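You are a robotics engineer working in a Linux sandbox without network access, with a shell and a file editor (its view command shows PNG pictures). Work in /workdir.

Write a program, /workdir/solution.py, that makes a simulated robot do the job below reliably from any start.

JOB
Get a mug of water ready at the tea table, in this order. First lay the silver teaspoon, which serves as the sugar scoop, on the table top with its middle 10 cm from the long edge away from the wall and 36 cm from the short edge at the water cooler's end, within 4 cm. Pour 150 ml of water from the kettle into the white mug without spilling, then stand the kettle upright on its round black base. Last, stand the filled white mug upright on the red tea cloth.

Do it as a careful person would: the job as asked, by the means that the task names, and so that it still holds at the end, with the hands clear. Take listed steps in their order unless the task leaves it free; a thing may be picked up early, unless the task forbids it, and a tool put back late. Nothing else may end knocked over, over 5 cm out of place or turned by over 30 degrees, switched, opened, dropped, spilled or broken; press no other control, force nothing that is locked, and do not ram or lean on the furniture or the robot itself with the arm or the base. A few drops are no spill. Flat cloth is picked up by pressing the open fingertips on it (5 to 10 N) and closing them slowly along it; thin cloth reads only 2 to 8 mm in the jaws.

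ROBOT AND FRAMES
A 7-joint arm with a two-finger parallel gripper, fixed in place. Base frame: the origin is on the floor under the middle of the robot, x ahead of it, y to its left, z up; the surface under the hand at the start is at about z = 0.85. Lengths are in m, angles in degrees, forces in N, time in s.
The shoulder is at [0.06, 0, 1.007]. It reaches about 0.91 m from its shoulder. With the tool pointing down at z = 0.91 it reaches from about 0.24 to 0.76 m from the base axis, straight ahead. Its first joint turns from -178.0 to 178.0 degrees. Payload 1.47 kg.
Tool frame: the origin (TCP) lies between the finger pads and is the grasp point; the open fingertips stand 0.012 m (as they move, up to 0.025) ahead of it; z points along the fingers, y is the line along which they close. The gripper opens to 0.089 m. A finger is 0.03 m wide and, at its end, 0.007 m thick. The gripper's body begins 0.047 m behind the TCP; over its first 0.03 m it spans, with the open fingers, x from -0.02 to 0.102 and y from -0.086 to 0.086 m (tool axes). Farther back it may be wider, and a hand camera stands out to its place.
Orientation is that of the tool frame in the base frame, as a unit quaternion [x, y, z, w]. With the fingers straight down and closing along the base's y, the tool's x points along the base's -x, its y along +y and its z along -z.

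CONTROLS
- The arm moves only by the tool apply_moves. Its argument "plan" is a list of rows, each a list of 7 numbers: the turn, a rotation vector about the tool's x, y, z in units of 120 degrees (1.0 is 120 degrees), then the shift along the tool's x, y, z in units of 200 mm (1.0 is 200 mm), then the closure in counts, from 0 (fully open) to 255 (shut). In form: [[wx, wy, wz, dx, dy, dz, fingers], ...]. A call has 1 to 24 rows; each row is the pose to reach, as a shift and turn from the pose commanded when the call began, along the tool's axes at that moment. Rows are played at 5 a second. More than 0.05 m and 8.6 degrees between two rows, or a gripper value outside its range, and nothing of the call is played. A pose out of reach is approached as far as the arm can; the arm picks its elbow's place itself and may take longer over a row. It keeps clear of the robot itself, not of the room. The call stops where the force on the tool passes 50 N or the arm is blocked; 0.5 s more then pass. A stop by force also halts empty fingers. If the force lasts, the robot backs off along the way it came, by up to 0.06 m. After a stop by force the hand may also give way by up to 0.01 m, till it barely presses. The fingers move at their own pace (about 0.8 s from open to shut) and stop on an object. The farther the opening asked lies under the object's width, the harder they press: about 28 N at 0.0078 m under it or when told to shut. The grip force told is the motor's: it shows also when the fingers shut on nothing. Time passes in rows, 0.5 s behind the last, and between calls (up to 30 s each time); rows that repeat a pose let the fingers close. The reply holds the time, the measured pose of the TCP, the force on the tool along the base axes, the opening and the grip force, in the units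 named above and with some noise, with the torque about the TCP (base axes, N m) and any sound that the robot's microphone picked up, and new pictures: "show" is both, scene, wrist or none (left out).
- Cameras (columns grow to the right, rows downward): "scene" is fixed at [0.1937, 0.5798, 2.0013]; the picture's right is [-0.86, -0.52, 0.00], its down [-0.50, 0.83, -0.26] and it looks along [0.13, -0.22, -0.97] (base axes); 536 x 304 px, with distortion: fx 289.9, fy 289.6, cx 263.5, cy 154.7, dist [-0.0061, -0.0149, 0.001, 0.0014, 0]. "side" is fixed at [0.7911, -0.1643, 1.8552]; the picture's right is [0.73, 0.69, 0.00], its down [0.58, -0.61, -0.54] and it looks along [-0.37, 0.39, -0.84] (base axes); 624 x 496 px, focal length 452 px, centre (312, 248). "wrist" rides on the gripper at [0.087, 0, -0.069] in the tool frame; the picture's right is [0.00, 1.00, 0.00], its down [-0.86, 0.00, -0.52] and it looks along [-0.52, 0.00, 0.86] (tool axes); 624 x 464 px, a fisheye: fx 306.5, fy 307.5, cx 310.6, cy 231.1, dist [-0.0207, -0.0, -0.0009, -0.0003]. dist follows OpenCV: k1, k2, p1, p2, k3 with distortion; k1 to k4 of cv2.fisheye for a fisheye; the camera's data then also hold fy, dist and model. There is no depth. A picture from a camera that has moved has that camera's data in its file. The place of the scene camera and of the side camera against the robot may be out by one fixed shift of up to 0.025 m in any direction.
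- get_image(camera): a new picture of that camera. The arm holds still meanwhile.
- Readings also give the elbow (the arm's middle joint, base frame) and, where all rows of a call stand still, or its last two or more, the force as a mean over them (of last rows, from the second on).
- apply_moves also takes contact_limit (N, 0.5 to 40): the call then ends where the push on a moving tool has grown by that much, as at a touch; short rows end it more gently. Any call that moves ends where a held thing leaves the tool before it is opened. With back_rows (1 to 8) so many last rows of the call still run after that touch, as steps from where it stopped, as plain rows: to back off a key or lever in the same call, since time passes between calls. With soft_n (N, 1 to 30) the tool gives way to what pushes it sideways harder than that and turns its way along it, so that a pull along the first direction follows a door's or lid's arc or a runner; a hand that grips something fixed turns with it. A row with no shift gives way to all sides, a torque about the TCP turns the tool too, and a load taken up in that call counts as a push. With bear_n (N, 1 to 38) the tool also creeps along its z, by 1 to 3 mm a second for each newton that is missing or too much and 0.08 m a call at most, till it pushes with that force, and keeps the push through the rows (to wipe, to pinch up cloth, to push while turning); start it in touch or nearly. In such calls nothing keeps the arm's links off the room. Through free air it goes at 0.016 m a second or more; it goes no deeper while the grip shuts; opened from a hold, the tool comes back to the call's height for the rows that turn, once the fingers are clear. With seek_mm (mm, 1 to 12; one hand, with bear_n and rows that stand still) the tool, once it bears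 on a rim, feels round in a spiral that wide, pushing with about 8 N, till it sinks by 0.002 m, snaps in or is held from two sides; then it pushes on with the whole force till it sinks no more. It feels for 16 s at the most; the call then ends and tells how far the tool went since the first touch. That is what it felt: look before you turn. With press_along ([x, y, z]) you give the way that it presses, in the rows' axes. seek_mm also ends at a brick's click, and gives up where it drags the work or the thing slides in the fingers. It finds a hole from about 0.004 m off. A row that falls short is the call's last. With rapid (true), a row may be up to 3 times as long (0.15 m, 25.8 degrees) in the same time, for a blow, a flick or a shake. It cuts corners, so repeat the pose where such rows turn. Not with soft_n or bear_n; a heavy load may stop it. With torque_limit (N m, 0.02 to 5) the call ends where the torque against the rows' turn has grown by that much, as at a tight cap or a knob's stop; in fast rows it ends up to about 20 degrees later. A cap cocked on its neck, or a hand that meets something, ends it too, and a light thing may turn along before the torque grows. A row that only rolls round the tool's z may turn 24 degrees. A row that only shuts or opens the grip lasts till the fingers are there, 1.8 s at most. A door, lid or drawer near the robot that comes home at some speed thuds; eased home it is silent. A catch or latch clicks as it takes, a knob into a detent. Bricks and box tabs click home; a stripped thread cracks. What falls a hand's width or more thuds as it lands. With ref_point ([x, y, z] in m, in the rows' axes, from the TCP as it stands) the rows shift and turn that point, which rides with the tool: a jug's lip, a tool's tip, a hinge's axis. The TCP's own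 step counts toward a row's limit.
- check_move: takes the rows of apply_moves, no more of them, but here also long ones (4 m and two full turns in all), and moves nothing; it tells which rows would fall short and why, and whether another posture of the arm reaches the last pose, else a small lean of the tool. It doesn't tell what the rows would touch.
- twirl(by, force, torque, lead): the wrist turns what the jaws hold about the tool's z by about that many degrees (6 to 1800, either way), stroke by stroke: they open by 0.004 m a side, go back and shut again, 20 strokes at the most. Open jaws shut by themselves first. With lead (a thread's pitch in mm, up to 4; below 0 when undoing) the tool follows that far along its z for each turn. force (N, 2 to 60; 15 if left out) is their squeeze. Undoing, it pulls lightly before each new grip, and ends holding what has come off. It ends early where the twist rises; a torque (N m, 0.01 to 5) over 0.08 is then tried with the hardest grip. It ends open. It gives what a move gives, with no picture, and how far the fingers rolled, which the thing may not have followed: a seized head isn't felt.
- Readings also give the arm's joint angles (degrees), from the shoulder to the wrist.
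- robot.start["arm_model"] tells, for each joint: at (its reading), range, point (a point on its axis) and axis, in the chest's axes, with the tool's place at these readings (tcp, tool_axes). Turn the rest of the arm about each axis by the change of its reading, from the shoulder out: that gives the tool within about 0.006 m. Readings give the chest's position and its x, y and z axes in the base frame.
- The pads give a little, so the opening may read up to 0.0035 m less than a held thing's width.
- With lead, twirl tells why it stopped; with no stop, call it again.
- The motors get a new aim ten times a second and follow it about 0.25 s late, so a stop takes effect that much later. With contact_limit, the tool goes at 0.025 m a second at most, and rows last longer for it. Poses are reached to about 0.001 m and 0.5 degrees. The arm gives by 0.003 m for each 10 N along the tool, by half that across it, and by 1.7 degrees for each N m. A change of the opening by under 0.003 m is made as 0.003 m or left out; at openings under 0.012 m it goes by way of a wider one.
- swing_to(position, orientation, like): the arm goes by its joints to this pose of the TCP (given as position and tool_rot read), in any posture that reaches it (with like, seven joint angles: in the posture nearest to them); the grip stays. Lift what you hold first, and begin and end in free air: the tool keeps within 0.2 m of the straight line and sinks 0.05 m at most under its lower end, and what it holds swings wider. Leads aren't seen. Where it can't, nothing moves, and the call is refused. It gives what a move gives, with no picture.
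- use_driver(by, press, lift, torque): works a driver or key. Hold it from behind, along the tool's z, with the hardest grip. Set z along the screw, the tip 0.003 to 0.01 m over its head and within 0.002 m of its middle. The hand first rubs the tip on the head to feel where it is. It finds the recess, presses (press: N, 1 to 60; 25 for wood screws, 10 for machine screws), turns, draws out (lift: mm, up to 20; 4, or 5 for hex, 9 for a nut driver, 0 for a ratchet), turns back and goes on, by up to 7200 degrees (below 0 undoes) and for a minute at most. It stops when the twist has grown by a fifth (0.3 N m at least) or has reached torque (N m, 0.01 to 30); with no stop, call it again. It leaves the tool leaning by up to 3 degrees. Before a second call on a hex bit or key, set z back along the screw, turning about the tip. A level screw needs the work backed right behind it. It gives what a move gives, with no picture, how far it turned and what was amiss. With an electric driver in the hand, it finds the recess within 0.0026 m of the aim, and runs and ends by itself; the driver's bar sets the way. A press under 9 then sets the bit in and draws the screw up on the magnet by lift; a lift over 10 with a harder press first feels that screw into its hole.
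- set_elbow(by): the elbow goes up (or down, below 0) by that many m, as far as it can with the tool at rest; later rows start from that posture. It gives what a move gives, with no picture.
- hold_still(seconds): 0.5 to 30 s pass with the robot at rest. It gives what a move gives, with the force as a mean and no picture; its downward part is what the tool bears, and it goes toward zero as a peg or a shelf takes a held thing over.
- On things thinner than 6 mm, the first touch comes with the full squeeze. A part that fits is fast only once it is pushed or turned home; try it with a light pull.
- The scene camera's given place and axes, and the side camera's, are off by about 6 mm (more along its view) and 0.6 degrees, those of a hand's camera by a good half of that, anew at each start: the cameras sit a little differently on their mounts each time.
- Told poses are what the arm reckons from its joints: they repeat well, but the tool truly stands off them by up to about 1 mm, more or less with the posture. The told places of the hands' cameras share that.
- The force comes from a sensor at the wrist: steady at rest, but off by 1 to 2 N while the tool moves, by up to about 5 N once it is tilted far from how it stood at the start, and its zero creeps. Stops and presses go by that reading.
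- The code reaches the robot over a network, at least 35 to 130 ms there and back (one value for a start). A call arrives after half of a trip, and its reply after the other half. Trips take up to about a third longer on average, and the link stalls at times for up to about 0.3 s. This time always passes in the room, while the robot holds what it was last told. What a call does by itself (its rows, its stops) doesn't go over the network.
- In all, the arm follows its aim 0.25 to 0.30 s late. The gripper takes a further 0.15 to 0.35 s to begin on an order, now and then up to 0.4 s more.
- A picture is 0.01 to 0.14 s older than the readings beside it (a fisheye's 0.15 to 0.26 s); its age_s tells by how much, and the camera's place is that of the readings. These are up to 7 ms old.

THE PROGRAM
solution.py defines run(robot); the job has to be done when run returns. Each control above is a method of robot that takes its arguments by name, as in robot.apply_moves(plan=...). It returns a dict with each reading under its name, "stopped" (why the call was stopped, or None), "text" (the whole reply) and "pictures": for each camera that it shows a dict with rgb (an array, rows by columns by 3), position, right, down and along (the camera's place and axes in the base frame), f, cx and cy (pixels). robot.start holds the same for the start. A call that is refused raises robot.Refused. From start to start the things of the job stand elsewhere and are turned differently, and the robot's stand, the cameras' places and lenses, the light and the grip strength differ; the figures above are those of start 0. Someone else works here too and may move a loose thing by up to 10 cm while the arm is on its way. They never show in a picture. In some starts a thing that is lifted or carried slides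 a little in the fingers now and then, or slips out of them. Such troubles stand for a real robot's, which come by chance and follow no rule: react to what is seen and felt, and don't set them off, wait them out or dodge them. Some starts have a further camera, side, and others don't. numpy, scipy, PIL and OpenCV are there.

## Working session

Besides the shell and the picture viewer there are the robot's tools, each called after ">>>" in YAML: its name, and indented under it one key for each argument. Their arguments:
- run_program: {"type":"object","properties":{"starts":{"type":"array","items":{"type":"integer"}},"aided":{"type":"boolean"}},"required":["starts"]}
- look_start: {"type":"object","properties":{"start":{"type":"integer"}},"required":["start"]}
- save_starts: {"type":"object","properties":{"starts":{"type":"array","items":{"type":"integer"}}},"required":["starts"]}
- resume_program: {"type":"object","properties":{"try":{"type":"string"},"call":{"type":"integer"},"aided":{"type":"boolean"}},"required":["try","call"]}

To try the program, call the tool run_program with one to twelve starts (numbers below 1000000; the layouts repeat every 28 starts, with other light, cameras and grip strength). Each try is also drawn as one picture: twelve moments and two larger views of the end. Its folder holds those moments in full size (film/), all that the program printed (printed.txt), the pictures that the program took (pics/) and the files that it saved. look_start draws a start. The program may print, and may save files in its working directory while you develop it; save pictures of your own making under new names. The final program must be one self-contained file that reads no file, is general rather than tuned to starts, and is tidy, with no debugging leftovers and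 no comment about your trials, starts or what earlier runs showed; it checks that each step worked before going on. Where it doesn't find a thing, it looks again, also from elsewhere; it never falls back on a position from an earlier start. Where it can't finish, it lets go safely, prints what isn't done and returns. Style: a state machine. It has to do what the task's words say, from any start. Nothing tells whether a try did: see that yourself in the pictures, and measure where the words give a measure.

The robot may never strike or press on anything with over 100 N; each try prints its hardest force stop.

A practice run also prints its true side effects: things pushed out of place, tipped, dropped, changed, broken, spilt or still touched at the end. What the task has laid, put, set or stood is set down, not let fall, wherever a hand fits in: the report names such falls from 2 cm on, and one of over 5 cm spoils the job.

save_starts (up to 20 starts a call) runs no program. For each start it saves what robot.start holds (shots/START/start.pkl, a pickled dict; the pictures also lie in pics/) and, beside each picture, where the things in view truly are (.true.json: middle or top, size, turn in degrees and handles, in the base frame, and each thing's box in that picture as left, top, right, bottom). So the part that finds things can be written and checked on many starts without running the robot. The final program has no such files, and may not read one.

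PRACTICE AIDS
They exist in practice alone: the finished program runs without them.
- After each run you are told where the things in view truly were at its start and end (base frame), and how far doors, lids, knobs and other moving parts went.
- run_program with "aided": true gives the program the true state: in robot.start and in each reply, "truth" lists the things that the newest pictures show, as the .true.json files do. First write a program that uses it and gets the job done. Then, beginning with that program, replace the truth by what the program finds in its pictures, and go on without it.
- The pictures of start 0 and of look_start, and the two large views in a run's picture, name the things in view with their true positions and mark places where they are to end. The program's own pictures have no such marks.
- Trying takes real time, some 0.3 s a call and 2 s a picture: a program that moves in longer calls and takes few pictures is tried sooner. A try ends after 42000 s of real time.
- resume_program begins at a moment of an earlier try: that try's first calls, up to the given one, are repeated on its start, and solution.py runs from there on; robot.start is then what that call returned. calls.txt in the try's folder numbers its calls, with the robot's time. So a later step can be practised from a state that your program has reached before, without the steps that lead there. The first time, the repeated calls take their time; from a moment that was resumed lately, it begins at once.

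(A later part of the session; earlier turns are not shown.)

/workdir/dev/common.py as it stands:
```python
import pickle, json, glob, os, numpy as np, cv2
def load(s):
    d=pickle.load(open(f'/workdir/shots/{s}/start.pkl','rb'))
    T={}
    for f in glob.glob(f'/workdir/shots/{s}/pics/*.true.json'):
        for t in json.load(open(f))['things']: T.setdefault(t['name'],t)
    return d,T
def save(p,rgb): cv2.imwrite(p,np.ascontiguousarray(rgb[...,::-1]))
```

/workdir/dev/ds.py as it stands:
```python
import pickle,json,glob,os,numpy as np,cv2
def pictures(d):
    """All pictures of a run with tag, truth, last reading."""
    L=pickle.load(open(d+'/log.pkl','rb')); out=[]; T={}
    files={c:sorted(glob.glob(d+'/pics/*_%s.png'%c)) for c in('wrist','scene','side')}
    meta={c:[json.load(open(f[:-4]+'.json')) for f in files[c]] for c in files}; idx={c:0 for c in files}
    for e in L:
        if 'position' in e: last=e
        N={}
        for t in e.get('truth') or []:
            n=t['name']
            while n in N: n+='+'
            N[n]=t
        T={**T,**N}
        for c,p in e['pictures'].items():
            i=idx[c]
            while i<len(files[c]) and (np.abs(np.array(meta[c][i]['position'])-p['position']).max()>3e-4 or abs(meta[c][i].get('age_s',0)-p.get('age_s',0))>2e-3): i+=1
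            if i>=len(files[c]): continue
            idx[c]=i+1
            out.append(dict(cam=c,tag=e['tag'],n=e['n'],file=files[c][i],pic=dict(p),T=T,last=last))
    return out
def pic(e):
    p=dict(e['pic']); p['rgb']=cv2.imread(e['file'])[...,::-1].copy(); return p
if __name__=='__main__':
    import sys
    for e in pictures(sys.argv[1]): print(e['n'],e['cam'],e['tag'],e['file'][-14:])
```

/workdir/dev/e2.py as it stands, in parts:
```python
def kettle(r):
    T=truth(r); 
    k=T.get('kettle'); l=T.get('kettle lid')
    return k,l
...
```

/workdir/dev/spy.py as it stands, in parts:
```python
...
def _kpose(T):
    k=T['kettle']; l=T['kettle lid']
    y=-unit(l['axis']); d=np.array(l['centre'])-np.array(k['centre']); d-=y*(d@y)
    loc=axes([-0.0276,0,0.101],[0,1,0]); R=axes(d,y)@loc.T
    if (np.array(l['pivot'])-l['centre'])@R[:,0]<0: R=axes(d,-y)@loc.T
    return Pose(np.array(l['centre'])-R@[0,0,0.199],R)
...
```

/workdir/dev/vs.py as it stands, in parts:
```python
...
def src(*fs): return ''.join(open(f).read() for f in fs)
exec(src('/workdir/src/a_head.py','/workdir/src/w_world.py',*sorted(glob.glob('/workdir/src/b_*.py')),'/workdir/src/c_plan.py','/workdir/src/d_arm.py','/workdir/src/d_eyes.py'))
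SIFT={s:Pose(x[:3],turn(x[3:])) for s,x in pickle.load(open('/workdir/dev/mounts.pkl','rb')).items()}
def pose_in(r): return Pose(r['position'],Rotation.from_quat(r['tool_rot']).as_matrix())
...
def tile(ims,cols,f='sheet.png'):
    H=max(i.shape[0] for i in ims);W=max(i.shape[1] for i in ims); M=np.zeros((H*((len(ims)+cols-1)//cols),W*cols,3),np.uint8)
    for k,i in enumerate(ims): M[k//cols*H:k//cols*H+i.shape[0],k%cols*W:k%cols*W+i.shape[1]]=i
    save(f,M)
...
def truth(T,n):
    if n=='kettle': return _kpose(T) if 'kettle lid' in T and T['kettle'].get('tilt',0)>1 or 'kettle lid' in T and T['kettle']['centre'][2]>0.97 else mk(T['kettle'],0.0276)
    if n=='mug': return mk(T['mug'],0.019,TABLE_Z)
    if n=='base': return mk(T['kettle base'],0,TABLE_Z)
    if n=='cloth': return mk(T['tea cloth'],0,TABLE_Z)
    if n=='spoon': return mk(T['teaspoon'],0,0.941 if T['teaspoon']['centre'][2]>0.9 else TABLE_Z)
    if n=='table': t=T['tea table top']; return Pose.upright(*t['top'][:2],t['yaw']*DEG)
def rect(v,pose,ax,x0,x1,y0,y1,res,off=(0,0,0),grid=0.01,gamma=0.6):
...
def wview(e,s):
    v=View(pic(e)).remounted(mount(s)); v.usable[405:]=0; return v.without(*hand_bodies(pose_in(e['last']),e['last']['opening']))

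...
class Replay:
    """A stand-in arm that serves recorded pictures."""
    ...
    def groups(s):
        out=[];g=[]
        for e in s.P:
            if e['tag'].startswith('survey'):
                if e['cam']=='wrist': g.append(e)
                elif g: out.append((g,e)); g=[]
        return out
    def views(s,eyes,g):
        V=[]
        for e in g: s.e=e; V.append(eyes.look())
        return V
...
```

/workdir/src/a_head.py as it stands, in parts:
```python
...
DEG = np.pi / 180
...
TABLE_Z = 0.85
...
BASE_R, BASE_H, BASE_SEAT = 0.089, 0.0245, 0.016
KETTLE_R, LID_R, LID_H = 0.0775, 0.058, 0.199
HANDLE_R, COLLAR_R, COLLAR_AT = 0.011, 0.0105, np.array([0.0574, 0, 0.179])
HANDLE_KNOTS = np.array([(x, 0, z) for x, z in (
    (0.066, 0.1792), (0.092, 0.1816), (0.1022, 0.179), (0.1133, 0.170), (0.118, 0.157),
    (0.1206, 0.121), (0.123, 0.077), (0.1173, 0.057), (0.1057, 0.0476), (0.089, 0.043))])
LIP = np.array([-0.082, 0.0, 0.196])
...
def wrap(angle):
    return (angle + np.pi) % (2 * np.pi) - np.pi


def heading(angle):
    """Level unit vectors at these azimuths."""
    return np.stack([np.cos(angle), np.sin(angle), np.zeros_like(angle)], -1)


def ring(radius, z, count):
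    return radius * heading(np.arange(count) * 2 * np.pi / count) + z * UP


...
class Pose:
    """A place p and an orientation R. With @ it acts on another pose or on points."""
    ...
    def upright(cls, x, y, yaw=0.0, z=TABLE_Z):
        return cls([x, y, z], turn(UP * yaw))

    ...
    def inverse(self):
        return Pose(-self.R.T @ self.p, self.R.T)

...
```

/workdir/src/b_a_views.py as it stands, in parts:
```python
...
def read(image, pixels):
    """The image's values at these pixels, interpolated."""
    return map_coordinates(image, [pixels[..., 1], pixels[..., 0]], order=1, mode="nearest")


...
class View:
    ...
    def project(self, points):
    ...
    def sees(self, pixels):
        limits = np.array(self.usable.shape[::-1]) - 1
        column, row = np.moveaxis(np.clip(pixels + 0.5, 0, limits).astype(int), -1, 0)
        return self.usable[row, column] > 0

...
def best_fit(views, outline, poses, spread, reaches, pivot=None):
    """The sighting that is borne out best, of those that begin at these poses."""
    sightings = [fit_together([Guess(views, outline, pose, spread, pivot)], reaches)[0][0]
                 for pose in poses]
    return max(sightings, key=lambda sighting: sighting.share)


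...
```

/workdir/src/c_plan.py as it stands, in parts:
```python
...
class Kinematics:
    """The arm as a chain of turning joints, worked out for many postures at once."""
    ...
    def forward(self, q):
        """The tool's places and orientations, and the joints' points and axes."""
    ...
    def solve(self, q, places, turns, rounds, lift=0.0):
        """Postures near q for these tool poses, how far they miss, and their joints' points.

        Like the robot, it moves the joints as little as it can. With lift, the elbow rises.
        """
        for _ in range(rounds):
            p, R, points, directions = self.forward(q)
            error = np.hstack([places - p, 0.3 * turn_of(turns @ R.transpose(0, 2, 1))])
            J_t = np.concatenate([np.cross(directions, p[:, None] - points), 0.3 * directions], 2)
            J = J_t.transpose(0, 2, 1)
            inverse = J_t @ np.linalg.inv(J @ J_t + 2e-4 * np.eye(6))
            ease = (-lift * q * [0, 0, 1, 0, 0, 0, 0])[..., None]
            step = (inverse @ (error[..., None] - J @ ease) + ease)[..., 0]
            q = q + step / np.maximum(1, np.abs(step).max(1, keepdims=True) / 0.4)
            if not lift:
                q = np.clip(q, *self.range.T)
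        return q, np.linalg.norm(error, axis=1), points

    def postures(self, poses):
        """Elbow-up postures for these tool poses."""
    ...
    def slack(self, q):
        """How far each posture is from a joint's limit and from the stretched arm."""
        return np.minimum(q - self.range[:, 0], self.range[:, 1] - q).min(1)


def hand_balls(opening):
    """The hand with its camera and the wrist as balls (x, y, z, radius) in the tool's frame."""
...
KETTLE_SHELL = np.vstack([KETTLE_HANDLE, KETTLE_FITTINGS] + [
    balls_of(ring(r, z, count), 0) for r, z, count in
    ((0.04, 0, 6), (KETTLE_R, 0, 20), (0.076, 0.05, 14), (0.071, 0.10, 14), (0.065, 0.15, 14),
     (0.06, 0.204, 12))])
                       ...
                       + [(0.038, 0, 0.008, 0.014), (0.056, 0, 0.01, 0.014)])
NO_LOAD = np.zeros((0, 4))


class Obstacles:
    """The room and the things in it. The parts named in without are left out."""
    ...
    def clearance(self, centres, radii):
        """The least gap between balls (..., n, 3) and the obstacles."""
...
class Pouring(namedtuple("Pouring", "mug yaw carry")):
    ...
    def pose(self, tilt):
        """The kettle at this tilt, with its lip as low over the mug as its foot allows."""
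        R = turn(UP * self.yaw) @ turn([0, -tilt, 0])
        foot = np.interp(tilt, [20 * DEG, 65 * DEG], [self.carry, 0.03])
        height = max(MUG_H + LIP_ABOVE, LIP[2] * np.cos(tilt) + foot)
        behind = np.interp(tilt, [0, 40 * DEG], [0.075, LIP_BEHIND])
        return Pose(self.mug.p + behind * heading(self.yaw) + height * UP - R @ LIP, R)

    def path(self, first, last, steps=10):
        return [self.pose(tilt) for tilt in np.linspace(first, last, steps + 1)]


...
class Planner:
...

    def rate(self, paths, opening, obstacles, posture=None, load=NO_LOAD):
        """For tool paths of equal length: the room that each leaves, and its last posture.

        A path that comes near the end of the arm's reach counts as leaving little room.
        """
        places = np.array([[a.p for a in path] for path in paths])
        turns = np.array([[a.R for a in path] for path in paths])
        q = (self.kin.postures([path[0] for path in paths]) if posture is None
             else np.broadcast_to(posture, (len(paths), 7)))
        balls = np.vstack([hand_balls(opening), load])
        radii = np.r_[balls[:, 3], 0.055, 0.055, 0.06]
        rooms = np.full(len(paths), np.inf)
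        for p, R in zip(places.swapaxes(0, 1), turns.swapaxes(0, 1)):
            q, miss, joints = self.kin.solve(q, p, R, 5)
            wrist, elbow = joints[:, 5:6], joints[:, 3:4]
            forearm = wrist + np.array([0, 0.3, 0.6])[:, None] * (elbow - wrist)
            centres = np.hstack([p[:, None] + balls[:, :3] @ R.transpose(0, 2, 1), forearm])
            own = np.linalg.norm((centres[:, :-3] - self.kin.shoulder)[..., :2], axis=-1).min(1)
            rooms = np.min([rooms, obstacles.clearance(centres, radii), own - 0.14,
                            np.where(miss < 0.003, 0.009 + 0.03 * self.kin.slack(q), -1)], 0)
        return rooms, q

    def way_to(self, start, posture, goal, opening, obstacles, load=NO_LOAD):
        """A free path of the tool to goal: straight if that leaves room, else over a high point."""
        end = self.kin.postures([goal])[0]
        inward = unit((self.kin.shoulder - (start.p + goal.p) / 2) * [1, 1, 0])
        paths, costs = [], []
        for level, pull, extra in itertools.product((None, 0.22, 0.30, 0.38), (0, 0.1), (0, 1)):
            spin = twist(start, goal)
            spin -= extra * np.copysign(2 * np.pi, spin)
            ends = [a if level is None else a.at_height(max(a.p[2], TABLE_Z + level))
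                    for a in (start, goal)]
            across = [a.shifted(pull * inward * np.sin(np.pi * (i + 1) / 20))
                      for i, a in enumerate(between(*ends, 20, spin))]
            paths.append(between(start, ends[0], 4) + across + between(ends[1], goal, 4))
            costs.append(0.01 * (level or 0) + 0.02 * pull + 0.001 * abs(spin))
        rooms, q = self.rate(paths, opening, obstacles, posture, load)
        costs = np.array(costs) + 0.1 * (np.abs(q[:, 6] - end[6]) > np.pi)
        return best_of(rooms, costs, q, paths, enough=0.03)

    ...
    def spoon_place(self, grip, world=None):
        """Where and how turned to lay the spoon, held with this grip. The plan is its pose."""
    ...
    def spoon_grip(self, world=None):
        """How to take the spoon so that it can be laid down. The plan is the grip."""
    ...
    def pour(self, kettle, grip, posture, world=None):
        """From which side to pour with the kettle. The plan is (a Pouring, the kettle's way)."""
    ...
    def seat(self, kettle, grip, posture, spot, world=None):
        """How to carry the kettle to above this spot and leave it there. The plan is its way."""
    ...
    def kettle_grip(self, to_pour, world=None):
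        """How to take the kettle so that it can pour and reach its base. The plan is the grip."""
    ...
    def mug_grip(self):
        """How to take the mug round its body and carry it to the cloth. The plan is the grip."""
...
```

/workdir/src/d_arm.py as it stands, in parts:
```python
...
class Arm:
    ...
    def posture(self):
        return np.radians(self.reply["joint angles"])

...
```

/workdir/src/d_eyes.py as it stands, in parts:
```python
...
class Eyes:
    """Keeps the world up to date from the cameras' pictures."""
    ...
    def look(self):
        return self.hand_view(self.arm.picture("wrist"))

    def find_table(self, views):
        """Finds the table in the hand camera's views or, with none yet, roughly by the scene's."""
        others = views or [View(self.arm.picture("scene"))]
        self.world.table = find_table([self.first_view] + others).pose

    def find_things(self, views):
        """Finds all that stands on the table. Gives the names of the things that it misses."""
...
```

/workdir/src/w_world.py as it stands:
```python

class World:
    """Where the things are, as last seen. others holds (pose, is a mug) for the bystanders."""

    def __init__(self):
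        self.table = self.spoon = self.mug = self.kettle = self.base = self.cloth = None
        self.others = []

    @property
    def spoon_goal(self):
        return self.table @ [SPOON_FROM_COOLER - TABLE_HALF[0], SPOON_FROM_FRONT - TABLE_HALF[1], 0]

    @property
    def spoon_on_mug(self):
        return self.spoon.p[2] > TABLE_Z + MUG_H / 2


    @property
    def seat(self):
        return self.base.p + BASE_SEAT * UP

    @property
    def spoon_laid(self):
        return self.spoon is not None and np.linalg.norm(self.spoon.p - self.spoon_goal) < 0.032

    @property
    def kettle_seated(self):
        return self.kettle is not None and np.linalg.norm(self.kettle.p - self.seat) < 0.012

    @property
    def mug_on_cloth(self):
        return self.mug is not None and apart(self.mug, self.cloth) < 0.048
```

View /workdir/dev/sheet.png

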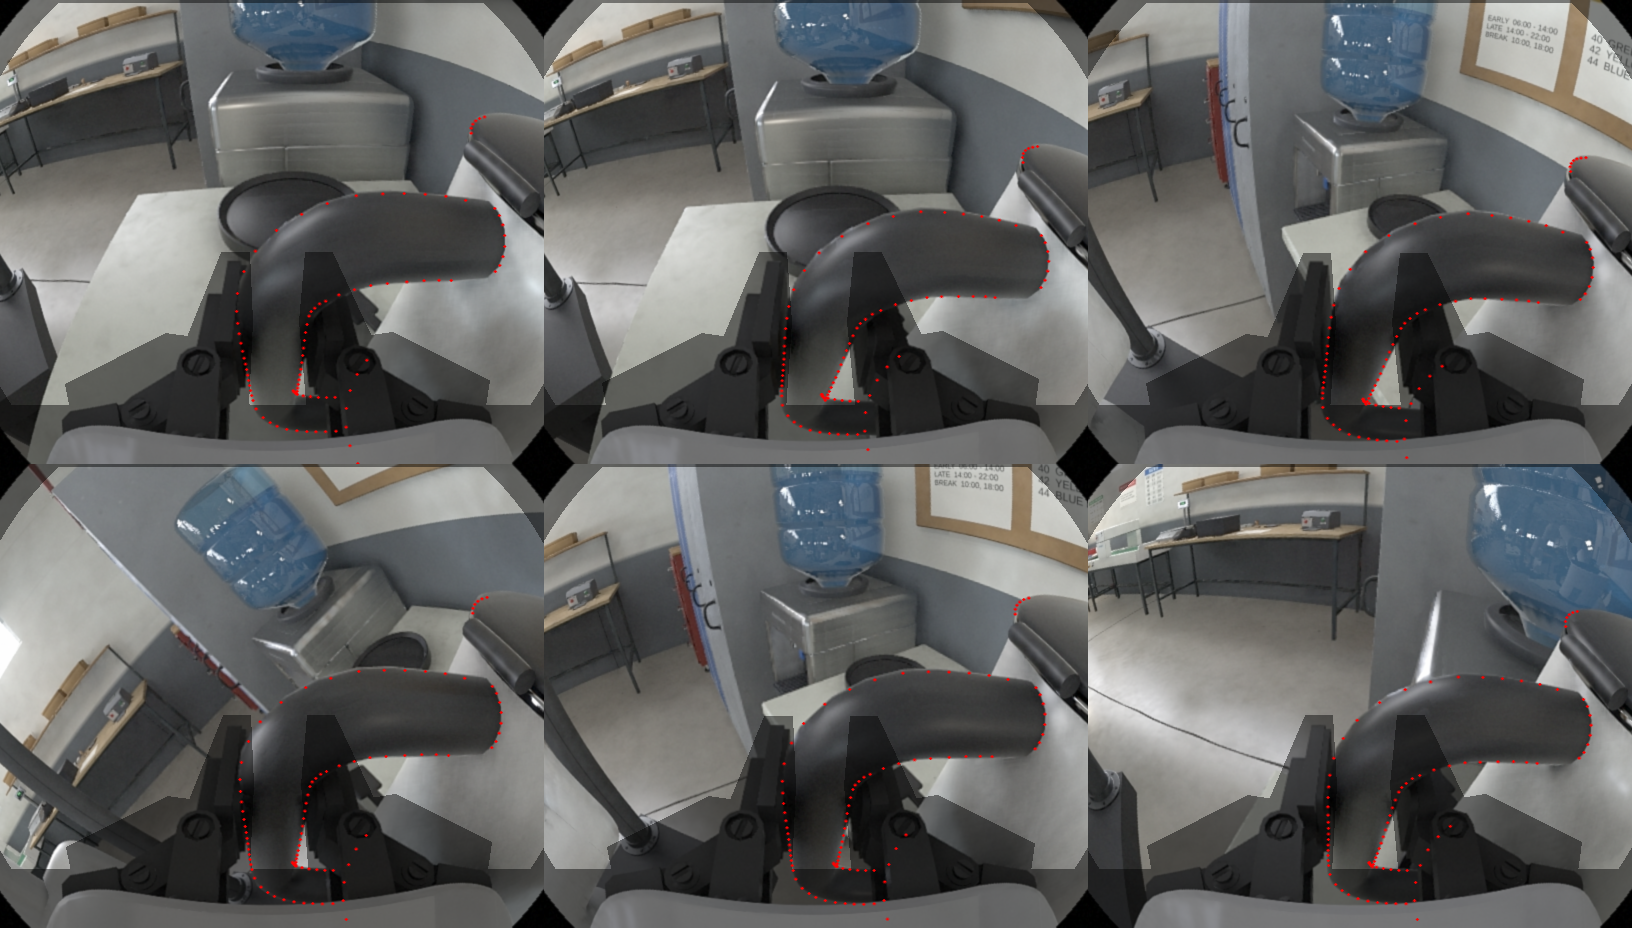

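```bash
cd /workdir/dev; cat > h3.py <<'EOF'
from vs import *
ims=[]
for d in sorted(glob.glob('../data/013_start*'))[:12]:
    s=int(d.split('start')[1]); P=pictures(d)
    c=[e for e in P if e['cam']=='wrist' and (e['tag'].startswith('survey') or 'close kettle' in e['tag']) and np.linalg.norm(truth(e['T'],'kettle').p-truth(e['T'],'base').p)>0.1]
    def score(e):
        v=wview(e,s); b=truth(e['T'],'base'); 
        if not v.sees(v.project(b@ring(.09,0,12))).all(): return 9
        dd=v.pose.p-b.p; return np.linalg.norm(dd)+0.5*np.hypot(*dd[:2])
    e=min(c,key=score)
    if score(e)<0.62 and len(ims)<3:
        v=wview(e,s); b=truth(e['T'],'base'); v.rgb=v.rgb*2.2
        ims.append(rect(v,Pose(b.p),(0,1),-.11,.11,-.11,.11,0.0005,(0,0,BASE_H),grid=0.01)); print(s,np.round(v.pose.p-b.p,2))
tile(ims,3)
print(P[0]['T']['kettle base'],P[0]['T']['kettle'])
EOF
python3 h3.py
```

```text
58 [ 0.26 -0.17  0.3 ]
63 [ 0.15 -0.26  0.28]
66 [ 0.08 -0.32  0.29]
{'name': 'kettle base', 'centre': [0.218, 0.701, 0.861], 'size': [0.179, 0.179, 0.023], 'yaw': -45.0, 'tilt': 0, 'foot_top_z': [0.85, 0.873]} {'name': 'kettle', 'centre': [0.29, 0.448, 0.948], 'size': [0.219, 0.156, 0.196], 'yaw': -54.0, 'tilt': 0, 'foot_top_z': [0.85, 1.046], 'handles': [[0.345, 0.373, 0.963]]}
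```

View /workdir/dev/sheet.png

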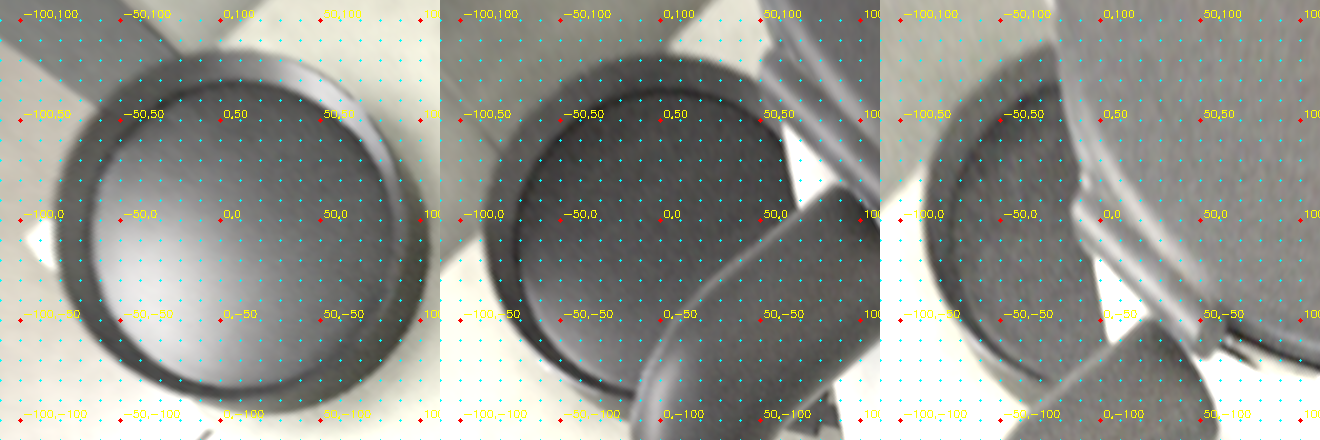

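```bash
cd /workdir/dev; cat > h4.py <<'EOF'
import vs
from vs import *
from vs import _kpose
HELD_SPREAD=np.array([0.002,0.003,0.006,4*DEG,8*DEG,8*DEG])
D=[]
for d in sorted(glob.glob('../data/014_start*')):
    s=int(d.split('start')[1])
    arm=Replay(d.replace('014','013')); w=World(); eyes=Eyes(arm,w); eyes.find_table([])
    g,sc=arm.groups()[0]; V=arm.views(eyes,g); arm.scene=sc; eyes.find_table(V); eyes.find_things(V)
    for e in pictures(d):
        if e['cam']!='wrist' or not e['tag'].endswith(('grip','held')): continue
        arm.e=e; k=truth(e['T'],'kettle') if e['tag'].endswith('grip') else _kpose(e['T'])
        v=eyes.look(); v.cues={'grey':v.cues['grey']}; v.rgb=None
        D.append((v,k,(k.inverse()@pose_in(e['last']))))
K0=vs.HANDLE_KNOTS.copy(); C0=vs.COLLAR_AT.copy()
def ev(p):
    vs.HANDLE_R=0.011+p[0]*1e-3; vs.COLLAR_R=0.0105+p[1]*1e-3; K=K0.copy(); K[0,2]+=p[2]*1e-3; K[1,2]+=p[3]*1e-3; vs.HANDLE_KNOTS=K; vs.COLLAR_AT=C0+np.array([p[4],0,p[5]])*1e-3
    E=[];Q=[]
    for v,k,g in D:
        r=best_fit([v],kettle_outline,[k],HELD_SPREAD,(8,4,2),Pose(g.p)); dl=k.inverse()@r.pose; sd=np.sign(g.R[1,2])
        E.append(np.r_[(dl@LIP-LIP)*[1,sd,1],dl.p*[1,sd,1]]*1000); Q.append(r.share)
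    return np.array(E),np.mean(Q)
for p in ([0]*6,[-.4,0,0,0,0,0],[-.4,-.5,0,0,0,0],[0,-.7,0,0,0,0],[0,0,1,0,0,0],[0,0,0,1,0,0],[0,0,0,0,1,0],[0,0,0,0,0,1],[-.3,-.7,1,.5,0,1],[-.3,-.7,1.5,.7,0.5,1.5]):
    E,q=ev(p); print(p,'mean',E.mean(0).round(1),'sd',E.std(0).round(1),'q%.2f'%q)
EOF
python3 h4.py | sed 's/\[ */[/g; s/  */ /g'
```

```text
[0, 0, 0, 0, 0, 0] mean [1. -5.3 3.6 -2.4 -1.4 2.3] sd [1.2 2. 2.8 2.1 2.3 1.7] q0.75
[-0.4, 0, 0, 0, 0, 0] mean [1.2 -6.4 4.4 -2.9 -2.9 2.8] sd [1.1 2.1 2.7 2. 2.4 1.7] q0.69
[-0.4, -0.5, 0, 0, 0, 0] mean [1.2 -6.2 4.5 -2.8 -2.9 2.9] sd [1.2 2.7 2.9 1.9 2.4 1.9] q0.69
[0, -0.7, 0, 0, 0, 0] mean [1. -5.2 3.7 -2.2 -1.4 2.5] sd [1.1 2.2 2.7 2.1 2.4 1.7] q0.75
[0, 0, 1, 0, 0, 0] mean [1. -5.5 3.4 -2.3 -1.9 2.1] sd [1.2 2.3 2.8 2.1 2.4 1.8] q0.74
[0, 0, 0, 1, 0, 0] mean [1.4 -5.8 3.9 -2.6 -1.5 2.3] sd [1. 2.7 2.7 2.1 2.9 1.7] q0.68
[0, 0, 0, 0, 1, 0] mean [0.9 -5.2 3.6 -2.1 -1.3 2.5] sd [1.1 2.2 2.6 2.1 2.5 1.7] q0.73
[0, 0, 0, 0, 0, 1] mean [1.3 -6.7 3.8 -2.7 -2.6 2.2] sd [1. 2.8 2.5 2. 3. 1.6] q0.73
[-0.3, -0.7, 1, 0.5, 0, 1] mean [1.8 -7.8 5.1 -3.4 -3.2 3.1] sd [1.3 2.2 2.8 2. 2.1 1.8] q0.71
[-0.3, -0.7, 1.5, 0.7, 0.5, 1.5] mean [1.8 -7.8 5. -3.3 -3.4 3. ] sd [1.4 3.1 3.1 2.1 2.5 2. ] q0.67
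```

```bash
cd /workdir/dev; sed -i 's/^for p in (.*/for p in ([.3,0,0,0,0,0],[.6,0,0,0,0,0],[.3,0,0,-.5,0,0],[.3,0,0,0,0,-1],[.3,0,-1,-.5,0,-1],[.5,0,-1,-.7,0,-1.5],[.5,.5,-2,-1,0,-2],[.5,0,0,-1,0,-2]):/' h4.py; python3 h4.py | sed 's/\[ */[/g; s/  */ /g'
```

```text
[0.3, 0, 0, 0, 0, 0] mean [0.4 -4.3 2. -1.4 -0.5 1.3] sd [1.1 2.3 2.3 2. 2.8 1.4] q0.76
[0.6, 0, 0, 0, 0, 0] mean [-0.3 -2.8 0.2 -0.2 0.4 0.3] sd [1.1 2.3 2.3 2.2 3.5 1.3] q0.71
[0.3, 0, 0, -0.5, 0, 0] mean [0.2 -4.1 1.7 -1.2 -0.6 1.2] sd [1. 2.4 2.3 2. 2.7 1.5] q0.78
[0.3, 0, 0, 0, 0, -1] mean [0.2 -3.9 1.7 -1.1 -0.3 1.3] sd [1. 2.6 2.3 2. 2.9 1.4] q0.70
[0.3, 0, -1, -0.5, 0, -1] mean [-0.1 -3.2 1.5 -0.8 0.3 1.2] sd [1. 2.7 2.2 2. 3. 1.3] q0.72
[0.5, 0, -1, -0.7, 0, -1.5] mean [-0.5 -2.1 0.3 -0. 0.7 0.6] sd [1.1 3. 2.7 2.4 3.5 1.5] q0.67
[0.5, 0.5, -2, -1, 0, -2] mean [-0.7 -1.5 0.1 0.1 0.9 0.5] sd [1.1 3.5 2.6 2.3 3.7 1.5] q0.64
[0.5, 0, 0, -1, 0, -2] mean [-0.4 -3. 0.4 -0.1 -0.3 0.6] sd [1. 3.4 2.6 2.4 3.7 1.5] q0.65
```

```bash
cd /workdir; sed -i 's/HANDLE_R, COLLAR_R, COLLAR_AT = 0.011,/HANDLE_R, COLLAR_R, COLLAR_AT = 0.0114,/; s/(0.092, 0.1816)/(0.092, 0.1811)/' src/a_head.py; cd dev; cat > h5.py <<'EOF'
from vs import *
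for d in sorted(glob.glob('../data/014_start*')):
    L=pickle.load(open(d+'/log.pkl','rb'))
    print(d[-2:],' '.join('%s%.2f'%('*' if e['call']=='set_elbow' else '',e['elbow'][2]-TABLE_Z) for e in L if 'elbow' in e and e['call'] in('apply_moves','set_elbow')))
L=pickle.load(open('../data/014_start58/log.pkl','rb')); print(np.round(L[0]['arm_model']['range']).tolist())
for e in L:
    if e['call']=='set_elbow': print(e['text'][:300])
for e in L:
    if 'elbow' in e and e['call'] in('apply_moves','set_elbow') and 12<e['n']<30: print(e['n'],e['time'],np.round(e['joint angles']),np.round(e['elbow'],2),np.round(e['position'],2))
EOF
python3 h5.py; grep -v "in hand" ../data/013_start72/printed.txt | head -20
```

```text
57 0.45 0.31 *0.31 0.31 0.34 0.34 0.35 0.38 0.45 0.44 0.45 0.44 0.45 0.41 0.40 0.40 0.40 0.40 0.38
58 0.45 0.39 0.37 *0.37 0.37 0.40 0.40 0.40 0.43 0.35 0.30 0.30 0.30 0.31 0.29 0.28 0.19 0.18 0.17 0.16 0.20
63 0.40 0.42 0.41 0.42 0.24 *0.31 0.31 0.30 0.30 0.31 0.32 0.42 0.37 0.21 0.36 0.45 0.43 0.43 0.43 0.42 0.42 0.45
65 0.45 0.38 *0.39 0.39 0.40 0.40 0.41 0.43 0.45 0.44 0.43 0.44 0.45 0.45 0.45 0.45 0.45 0.45 0.45
66 0.45 0.38 *0.38 0.39 0.40 0.40 0.40 0.42 0.45 0.45 0.45 0.45 0.45 0.42 0.40 0.40 0.39 0.39 0.42
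68 0.44 0.37 *0.37 0.37 0.39 0.39 0.40 0.42 0.45 0.44 0.45 0.45 0.45 0.45 0.40 0.40 0.40 0.39 0.39 0.42
71 0.45 0.37 *0.37 0.37 0.37 0.37 0.37 0.39 0.45
72 0.45
74 0.39 0.35 0.37 *0.37 0.37 0.39 0.39 0.40 0.42 0.41 0.43 0.42 0.43 0.39 0.39 0.40 0.40 0.39 0.39 0.36
76 0.45 0.43 0.37 0.14 *0.33 0.33 0.35 0.35 0.36 0.39 0.43 0.41 0.40 0.41 0.45 0.40 0.37 0.37 0.36 0.36 0.34
[[-175.0, 175.0], [-116.0, 118.0], [-175.0, 175.0], [-3.0, 181.0], [-175.0, 175.0], [-95.0, 178.0], [-175.0, 175.0]]
time: 17.0
position: [0.2762, 0.3955, 0.9975]
tool_rot: [0.697, -0.274, 0.604, 0.273]
contact_force: [0.1, 0.5, 0.0]
moment: [-0.07, -0.04, -0.02]
opening: 0.046
gripper_force: 0.0
joint angles: [81.3, 34.4, 9.4, 91.2, -57.6, 122.6, 137.1]
elbow: [0.0832, 0.2069, 1.2189]
out of reach, approached as 
15 34.6 [ 76.  15.   8. 101. -66. 121. 130.] [0.08 0.12 1.28] [0.33 0.34 1.12]
16 40.0 [  59.  -59.  -24.  165. -114.   60.  112.] [-0.04 -0.21  1.2 ] [0.45 0.1  1.12]
17 44.9 [  75.  -61.  -87.  113. -147.  -23.   89.] [ 0.04 -0.26  1.15] [ 0.57 -0.1   1.12]
20 49.0 [  65.  -64.  -69.  127. -159.   -8.   67.] [-0.   -0.25  1.15] [ 0.53 -0.04  1.16]
23 53.7 [  73.  -60.  -88.  117. -137.  -21.   71.] [ 0.04 -0.26  1.15] [ 0.57 -0.1   1.12]
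26 60.4 [  85.  -61.  -76.  139. -133.  -22.   69.] [ 0.09 -0.25  1.16] [0.42 0.19 1.12]
27 63.6 [ 115.  -66.  -77.  140. -125.  -10.   61.] [ 0.22 -0.22  1.14] [0.33 0.35 1.12]
28 67.7 [ 154.  -67.  -85.  124. -127.   -6.   62.] [ 0.32 -0.07  1.13] [0.23 0.51 1.12]
29 69.9 [ 156.  -83.  -92.  128. -138.    0.   57.] [ 0.35 -0.07  1.04] [0.23 0.51 1.03]
>> survey call 0 t 0.0
>> take_spoon call 8 t 12.3
>> lay_spoon call 16 t 29.0
   [stop] 18 stopped in row 7: the held thing left the tool; the commanded pose is now the measured one
LAY_SPOON: a move was cut short (stopped in row 7: the held thing left the tool; the commanded pose is now the measured one)
>> recover call 18 t 35.5
>> survey call 20 t 40.0
>> take_kettle call 28 t 51.4
>> dry pour 40 weight 13.979999999999999
   room 0.030 yaw -27 carry 0.13
   tilt bias 0.0
>> seat_kettle call 52 t 106.2
>> survey call 61 t 129.3
SURVEY: there is no free way
>> recover call 66 t 138.5
>> survey call 66 t 138.5
SURVEY: there is no free way
>> recover call 70 t 144.1
>> survey call 70 t 144.1
SURVEY: there is no free way
```

```bash
cd /workdir; python3 - <<'EOF'
import re
s=open('src/c_plan.py').read()
old=s[s.index("    def rate(self, paths"):s.index("    def way_to(")]
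new='''    def room_in(self, q, balls, obstacles):
        """The room that these postures leave round the forearm and the tool's balls."""
        p, R, joints, directions = self.kin.forward(q)
        hand = p[:, None] + balls[:, :3] @ R.transpose(0, 2, 1)
        along = directions[:, 4] * np.sign(np.sum(directions[:, 4] * (joints[:, 3] - joints[:, 5]),
                                                  1, keepdims=True))
        forearm = joints[:, 5:6] + FOREARM[:, :1] * along[:, None]
        own = np.linalg.norm((hand - self.kin.shoulder)[..., :2], axis=-1).min(1) - 0.14
        return np.minimum(own, obstacles.clearance(np.hstack([hand, forearm, joints[:, 3:4]]),
                                                   np.r_[balls[:, 3], FOREARM[:, 1], ELBOW_R]))

    def rate(self, paths, opening, obstacles, posture=None, load=NO_LOAD):
        """For tool paths of equal length: the room that each leaves, and its last posture.

        A path that comes near the end of the arm's reach counts as leaving little room.
        """
        places = np.array([[a.p for a in path] for path in paths])
        turns = np.array([[a.R for a in path] for path in paths])
        q = (self.kin.postures([path[0] for path in paths]) if posture is None
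             else np.broadcast_to(posture, (len(paths), 7)))
        balls, rooms = np.vstack([hand_balls(opening), load]), np.full(len(paths), np.inf)
        for p, R in zip(places.swapaxes(0, 1), turns.swapaxes(0, 1)):
            q, miss = self.kin.solve(q, p, R, 5)
            rooms = np.min([rooms, self.room_in(q, balls, obstacles),
                            np.where(miss < 0.003, 0.009 + 0.03 * self.kin.slack(q), -1)], 0)
        return rooms, q

'''
s=s.replace(old,new)
s=s.replace("        return q, np.linalg.norm(error, axis=1), points","        return q, np.linalg.norm(error, axis=1)")
s=s.replace('"""Postures near q for these tool poses, how far they miss, and their joints\' points.','"""Postures near q for these tool poses, and how far they miss.')
s=s.replace("NO_LOAD = np.zeros((0, 4))\n","NO_LOAD = np.zeros((0, 4))\nFOREARM, ELBOW_R = np.array([(0, 0.066), (0.07, 0.07), (0.15, 0.058), (0.25, 0.055)]), 0.08\n")
open('src/c_plan.py','w').write(s)
EOF
cd dev; cat > tp.py <<'EOF'
from common import *
import time,sys
exec(''.join(open('/workdir/src/'+f).read() for f in ['a_head.py','w_world.py','c_plan.py']))
def tworld(T,seed=0):
    w=World(); t=T['tea table top']; w.table=Pose.upright(*t['top'][:2],t['yaw']*DEG)
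    def mk(n,off,z=TABLE_Z):
        o=T[n]; y=o.get('yaw',0)*DEG; c=np.array(o['centre'])-off*heading(y); return Pose.upright(c[0],c[1],y,z)
    w.kettle=mk('kettle',0.0276); w.mug=mk('mug',0.019); w.base=mk('kettle base',0); w.cloth=mk('tea cloth',0); w.spoon=mk('teaspoon',0,0.942)
    r=np.random.default_rng(seed)
    for i in range(50):
        u,v=r.uniform(-.045,.032),r.uniform(.10,.185)
        w.others=[(w.table@Pose.upright(u,v,-90*DEG,0),True),(w.table@Pose.upright(u+.124,v-.027,20*DEG,0),True),(w.table@Pose.upright(0.35,0.12,0,0),False)]
        if Obstacles(w,('kettle','table','base')).clearance(w.kettle@KETTLE_SHELL[:,:3],KETTLE_SHELL[:,3])>.01 or i>40: break
    return w
def info(w,P,kg):
    po=P.pour(w.kettle,kg.plan,kg.posture); se=P.seat(po.plan[1][-1],kg.plan,po.posture,w.seat)
    return ' z%s pour %.3f %.0f h%.2f'%(np.round(kg.plan.R[1:,2],2),po.room,wrap(po.plan[0].yaw-w.table.yaw)/DEG,po.plan[0].carry)+(' seat %.3f %.0f h%.2f'%(se.room,wrap(se.plan[-1].yaw-w.table.yaw)/DEG,se.plan[-1].p[2]-TABLE_Z) if se.plan else ' noseat')
if __name__=='__main__':
  for s in [int(x) for x in sys.argv[1:]] or range(28):
    d,T=load(s); w=tworld(T,s); P=Planner(Kinematics(d),w); t0=time.time(); k=w.table.inverse()@w.kettle
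    sg=P.spoon_grip(); out='%d k%s %.0f sp %.3f'%(s,k.p[:2].round(2),k.yaw/DEG,sg.room)
    if sg.plan is not None: pl=P.spoon_place(sg.plan).plan
    w0=copy.copy(w); w.spoon=pl if sg.plan is not None else Pose(w.spoon_goal)
    kg=P.kettle_grip(True); out+=' | ke %.3f'%kg.room
    if kg.plan is not None: out+=info(w,P,kg)
    out+=' | mug %.3f %.0fs'%(P.mug_grip().room,time.time()-t0)
    print(out,flush=True)
EOF
python3 tp.py | sed 's/\[ */[/g; s/  */ /g'
```

```text
0 k[-0.16 0.08] -90 sp 0.027 | ke 0.017 z[-0.99 -0.12] pour 0.024 -90 h0.13 seat 0.017 -75 h0.13 | mug 0.038 3s
1 k[-0.11 0.12] -90 sp 0.033 | ke 0.028 z[-0.99 -0.12] pour 0.028 -105 h0.13 seat 0.029 -75 h0.13 | mug 0.032 4s
2 k[-0.11 0.04] -90 sp 0.023 | ke 0.013 z[0.99 -0.12] pour 0.013 -150 h0.04 seat 0.013 -75 h0.04 | mug 0.033 5s
3 k[-0.16 0.08] -90 sp 0.041 | ke 0.030 z[-0.99 -0.12] pour 0.031 -105 h0.13 seat 0.030 -75 h0.13 | mug 0.030 3s
4 k[-0.11 0.12] -90 sp 0.034 | ke 0.027 z[-0.99 -0.12] pour 0.027 -105 h0.13 seat 0.031 -75 h0.13 | mug 0.038 4s
5 k[-0.11 0.12] -90 sp 0.035 | ke 0.025 z[-0.99 -0.12] pour 0.025 -105 h0.13 seat 0.030 -90 h0.13 | mug 0.038 4s
6 k[-0.14 0.08] -90 sp 0.027 | ke 0.027 z[-0.99 -0.12] pour 0.033 -105 h0.13 seat 0.027 -90 h0.13 | mug 0.030 2s
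7 k[-0.16 0.08] -90 sp 0.040 | ke 0.031 z[-0.99 -0.12] pour 0.031 -105 h0.13 seat 0.031 -75 h0.13 | mug 0.021 2s
8 k[-0.11 0.05] -90 sp 0.023 | ke 0.013 z[0.99 -0.12] pour 0.014 -150 h0.04 seat 0.014 -75 h0.04 | mug 0.034 3s
9 k[-0.11 0.04] -90 sp 0.022 | ke 0.017 z[0.99 -0.12] pour 0.017 -135 h0.04 seat 0.017 -75 h0.04 | mug 0.038 3s
10 k[-0.14 0.08] -90 sp 0.026 | ke 0.020 z[-0.99 -0.12] pour 0.026 -90 h0.13 seat 0.020 -120 h0.13 | mug 0.039 2s
11 k[-0.15 0.08] -90 sp 0.032 | ke 0.023 z[-0.99 -0.12] pour 0.026 -90 h0.13 seat 0.023 -90 h0.13 | mug 0.039 3s
12 k[-0.14 0.08] -90 sp 0.030 | ke 0.013 z[-0.99 -0.12] pour 0.028 -105 h0.13 seat 0.013 -120 h0.04 | mug 0.038 2s
13 k[-0.18 0.07] 90 sp 0.030 | ke -inf | mug 0.035 1s
14 k[-0.18 0.08] -90 sp 0.035 | ke 0.025 z[-0.99 -0.12] pour 0.025 -90 h0.13 seat 0.025 -60 h0.13 | mug 0.038 2s
15 k[-0.19 -0.06] 86 sp 0.022 | ke 0.017 z[0.97 -0.24] pour 0.017 -34 h0.13 seat 0.021 56 h0.13 | mug 0.039 3s
16 k[-0.36 0.12] 3 sp 0.040 | ke 0.017 z[0.99 -0.12] pour 0.024 3 h0.13 seat 0.024 33 h0.13 | mug 0.021 2s
17 k[-0.15 0.08] -90 sp 0.035 | ke 0.029 z[-0.99 -0.12] pour 0.029 -105 h0.13 seat 0.029 -60 h0.13 | mug 0.032 2s
18 k[-0.11 0.04] -90 sp 0.024 | ke 0.013 z[0.99 -0.12] pour 0.013 -150 h0.04 seat 0.013 -60 h0.04 | mug 0.033 3s
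19 k[-0.18 0.08] -90 sp 0.035 | ke 0.025 z[-0.99 -0.12] pour 0.025 -90 h0.13 seat 0.025 -75 h0.13 | mug 0.038 3s
20 k[-0.11 0.04] -90 sp 0.020 | ke 0.025 z[-0.99 -0.12] pour 0.025 -105 h0.13 seat 0.025 -75 h0.13 | mug 0.032 5s
21 k[-0.14 0.08] -90 sp 0.032 | ke 0.030 z[-0.99 -0.12] pour 0.030 -105 h0.13 seat 0.030 -75 h0.13 | mug 0.021 3s
22 k[-0.11 0.12] -90 sp 0.036 | ke 0.016 z[-0.99 -0.12] pour 0.016 -135 h0.04 seat 0.016 -120 h0.04 | mug 0.030 3s
23 k[-0.18 0.08] -90 sp 0.035 | ke 0.025 z[-0.99 -0.12] pour 0.025 -90 h0.13 seat 0.025 -60 h0.13 | mug 0.038 3s
24 k[-0.11 0.11] -90 sp 0.028 | ke 0.031 z[-0.99 -0.12] pour 0.031 -105 h0.13 seat 0.031 -75 h0.13 | mug 0.038 4s
25 k[-0.11 0.05] -90 sp 0.025 | ke 0.026 z[-0.99 -0.12] pour 0.026 -105 h0.13 seat 0.026 -75 h0.13 | mug 0.032 5s
26 k[-0.19 -0.08] -9 sp -inf | ke 0.012 z[0.99 -0.12] pour 0.018 -129 h0.04 seat 0.026 -39 h0.04 | mug 0.039 4s
27 k[-0.17 0.08] -90 sp 0.036 | ke 0.015 z[-0.99 -0.12] pour 0.025 -90 h0.13 seat 0.015 -75 h0.13 | mug 0.039 2s
```

```bash
cd /workdir; for s in 69 82 71; do echo == $s; grep -v "in hand" data/013_start$s/printed.txt | cut -c1-150 | head -16; done; cd dev; python3 - <<'EOF'
from vs import *
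from vs import _kpose
for s in (69,82):
    L=pickle.load(open('../data/013_start%d/log.pkl'%s,'rb')); T={}
    for e in L[:26]:
        T.update({t['name']:t for t in e.get('truth') or []})
        if e['tag'].startswith('make_room') and 'position' in e:
            k=truth(T,'table').inverse()@_kpose(T); print(s,e['n'],e['call'][:5],k.p.round(3),'%.0f tilt %.0f'%(k.yaw/DEG,k.tilt/DEG),e['opening'],e['contact_force'],e['moment'])
EOF
```

```text
== 69
>> survey call 0 t 0.0
>> take_spoon call 8 t 12.2
>> lay_spoon call 16 t 28.4
>> survey call 22 t 43.3
>> take_kettle call 30 t 54.3
>> make_room call 30 t 54.3
>> survey call 42 t 83.4
>> take_kettle call 50 t 95.3
>> dry pour 62 weight 13.75
   room 0.011 yaw 1 carry 0.13
   tilt bias 0.39
>> seat_kettle call 73 t 143.3
>> survey call 82 t 169.5
>> take_mug call 90 t 180.3
mug weight 2.8000000000000003
>> set_mug call 99 t 199.1
== 82
>> survey call 0 t 0.0
>> take_spoon call 8 t 12.5
>> make_room call 8 t 12.5
MAKE_ROOM: a move was cut short (the tool is off its way)
>> recover call 17 t 36.4
RECOVER: a move was cut short (the tool is off its way)
>> recover call 19 t 40.3
RECOVER: a move was cut short (the tool is off its way)
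>> recover call 21 t 43.3
RECOVER: a move was cut short (the tool is off its way)
>> recover call 23 t 46.3
RECOVER: a move was cut short (the tool is off its way)
>> recover call 25 t 49.3
RECOVER: a move was cut short (the tool is off its way)
>> recover call 27 t 52.2
RECOVER: a move was cut short (the tool is off its way)
== 71
>> survey call 0 t 0.0
>> take_spoon call 8 t 11.7
>> lay_spoon call 16 t 29.3
>> survey call 22 t 43.9
>> take_kettle call 30 t 54.9
>> dry pour 42 weight 13.399999999999999
POUR: no room to pour
>> recover call 42 t 79.4
>> survey call 49 t 92.7
SURVEY: a move was cut short (the tool is off its way)
>> recover call 50 t 96.3
>> survey call 50 t 96.3
SURVEY: a move was cut short (the tool is off its way)
>> recover call 51 t 97.6
>> survey call 51 t 97.6
SURVEY: a move was cut short (the tool is off its way)
82 9 apply [-0.188 -0.079  0.   ] -9 tilt 0 0.0461 [-0.1, 0.4, 0.7] [-0.1, 0.09, -0.06]
82 10 apply [-0.188 -0.079  0.   ] -9 tilt 0 0.0461 [-0.2, -0.4, 0.0] [0.06, -0.02, -0.01]
82 11 set_e [-0.188 -0.079  0.   ] -9 tilt 0 0.0461 [-0.5, -0.1, -0.2] [0.02, -0.05, -0.01]
82 13 apply [-0.188 -0.079  0.   ] -9 tilt 0 0.0461 [-0.6, -0.3, 0.1] [0.05, -0.07, -0.02]
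82 14 apply [-0.188 -0.079  0.   ] -9 tilt 0 0.0461 [-0.3, 0.0, 0.4] [0.0, -0.03, -0.01]
82 15 hold_ [-0.188 -0.079  0.   ] -9 tilt 0 0.0461 [-0.2, -0.1, 0.0] [0.01, -0.01, 0.0]
82 16 apply [-0.188 -0.079  0.   ] -9 tilt 0 0.0239 [0.7, 0.8, 0.0] [-0.01, 0.0, -0.01]
82 17 apply [-0.195 -0.074  0.017] -16 tilt 14 0.0252 [-2.1, -10.7, 14.3] [-0.05, -0.04, 0.33]
```

```bash
cd /workdir; cat > solution.py <<'EOF'
import numpy as np, pickle
from scipy.spatial.transform import Rotation
def run(robot):
    def hold(s=1.0):
        r=robot.hold_still(seconds=s); return r['time'],r['mean force'][2]
    def show(n,L): print(n,'dt %.2f'%((L[-1][0]-L[0][0])/(len(L)-1)),' '.join('%.0f'%(100*(b-L[0][1])) for a,b in L))
    def rows(rs): return robot.apply_moves(plan=[[*r,0] for r in rs])
    show('still',[hold() for i in range(22)])
    L=[hold()]
    for i in range(8): rows([[0,0,(-1)**i/120,0,0,0]]); L.append(hold())
    show('roll1',L); L=[hold()]
    for i in range(6): rows([[0,0,(-1)**i*0.1*(k+1)/120,0,0,0] for k in range(8)]); L.append(hold())
    show('slowroll',L); L=[hold()]
    for i in range(8): rows([[0,0,0,(-1)**i*0.01,0,0]]); L.append(hold())
    show('shift2',L); L=[hold()]
    for i in range(6): rows([[0,0,0,(-1)**i*0.001*(k+1),0,0] for k in range(8)]); L.append(hold())
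    show('slowshift',L); L=[]
    for i in range(8):
        r=rows([[0]*6]*2); L.append((r['time'],r['mean force'][2]))
    show('stillrows',L); print(r['text'][-200:])
    r=robot.swing_to(position=[0.3,0.2,1.27],orientation=[0,1,0,0],like=[40,-10,0,95,0,100,100]); print(r['text'])
EOF
```

```text
(no output)
```

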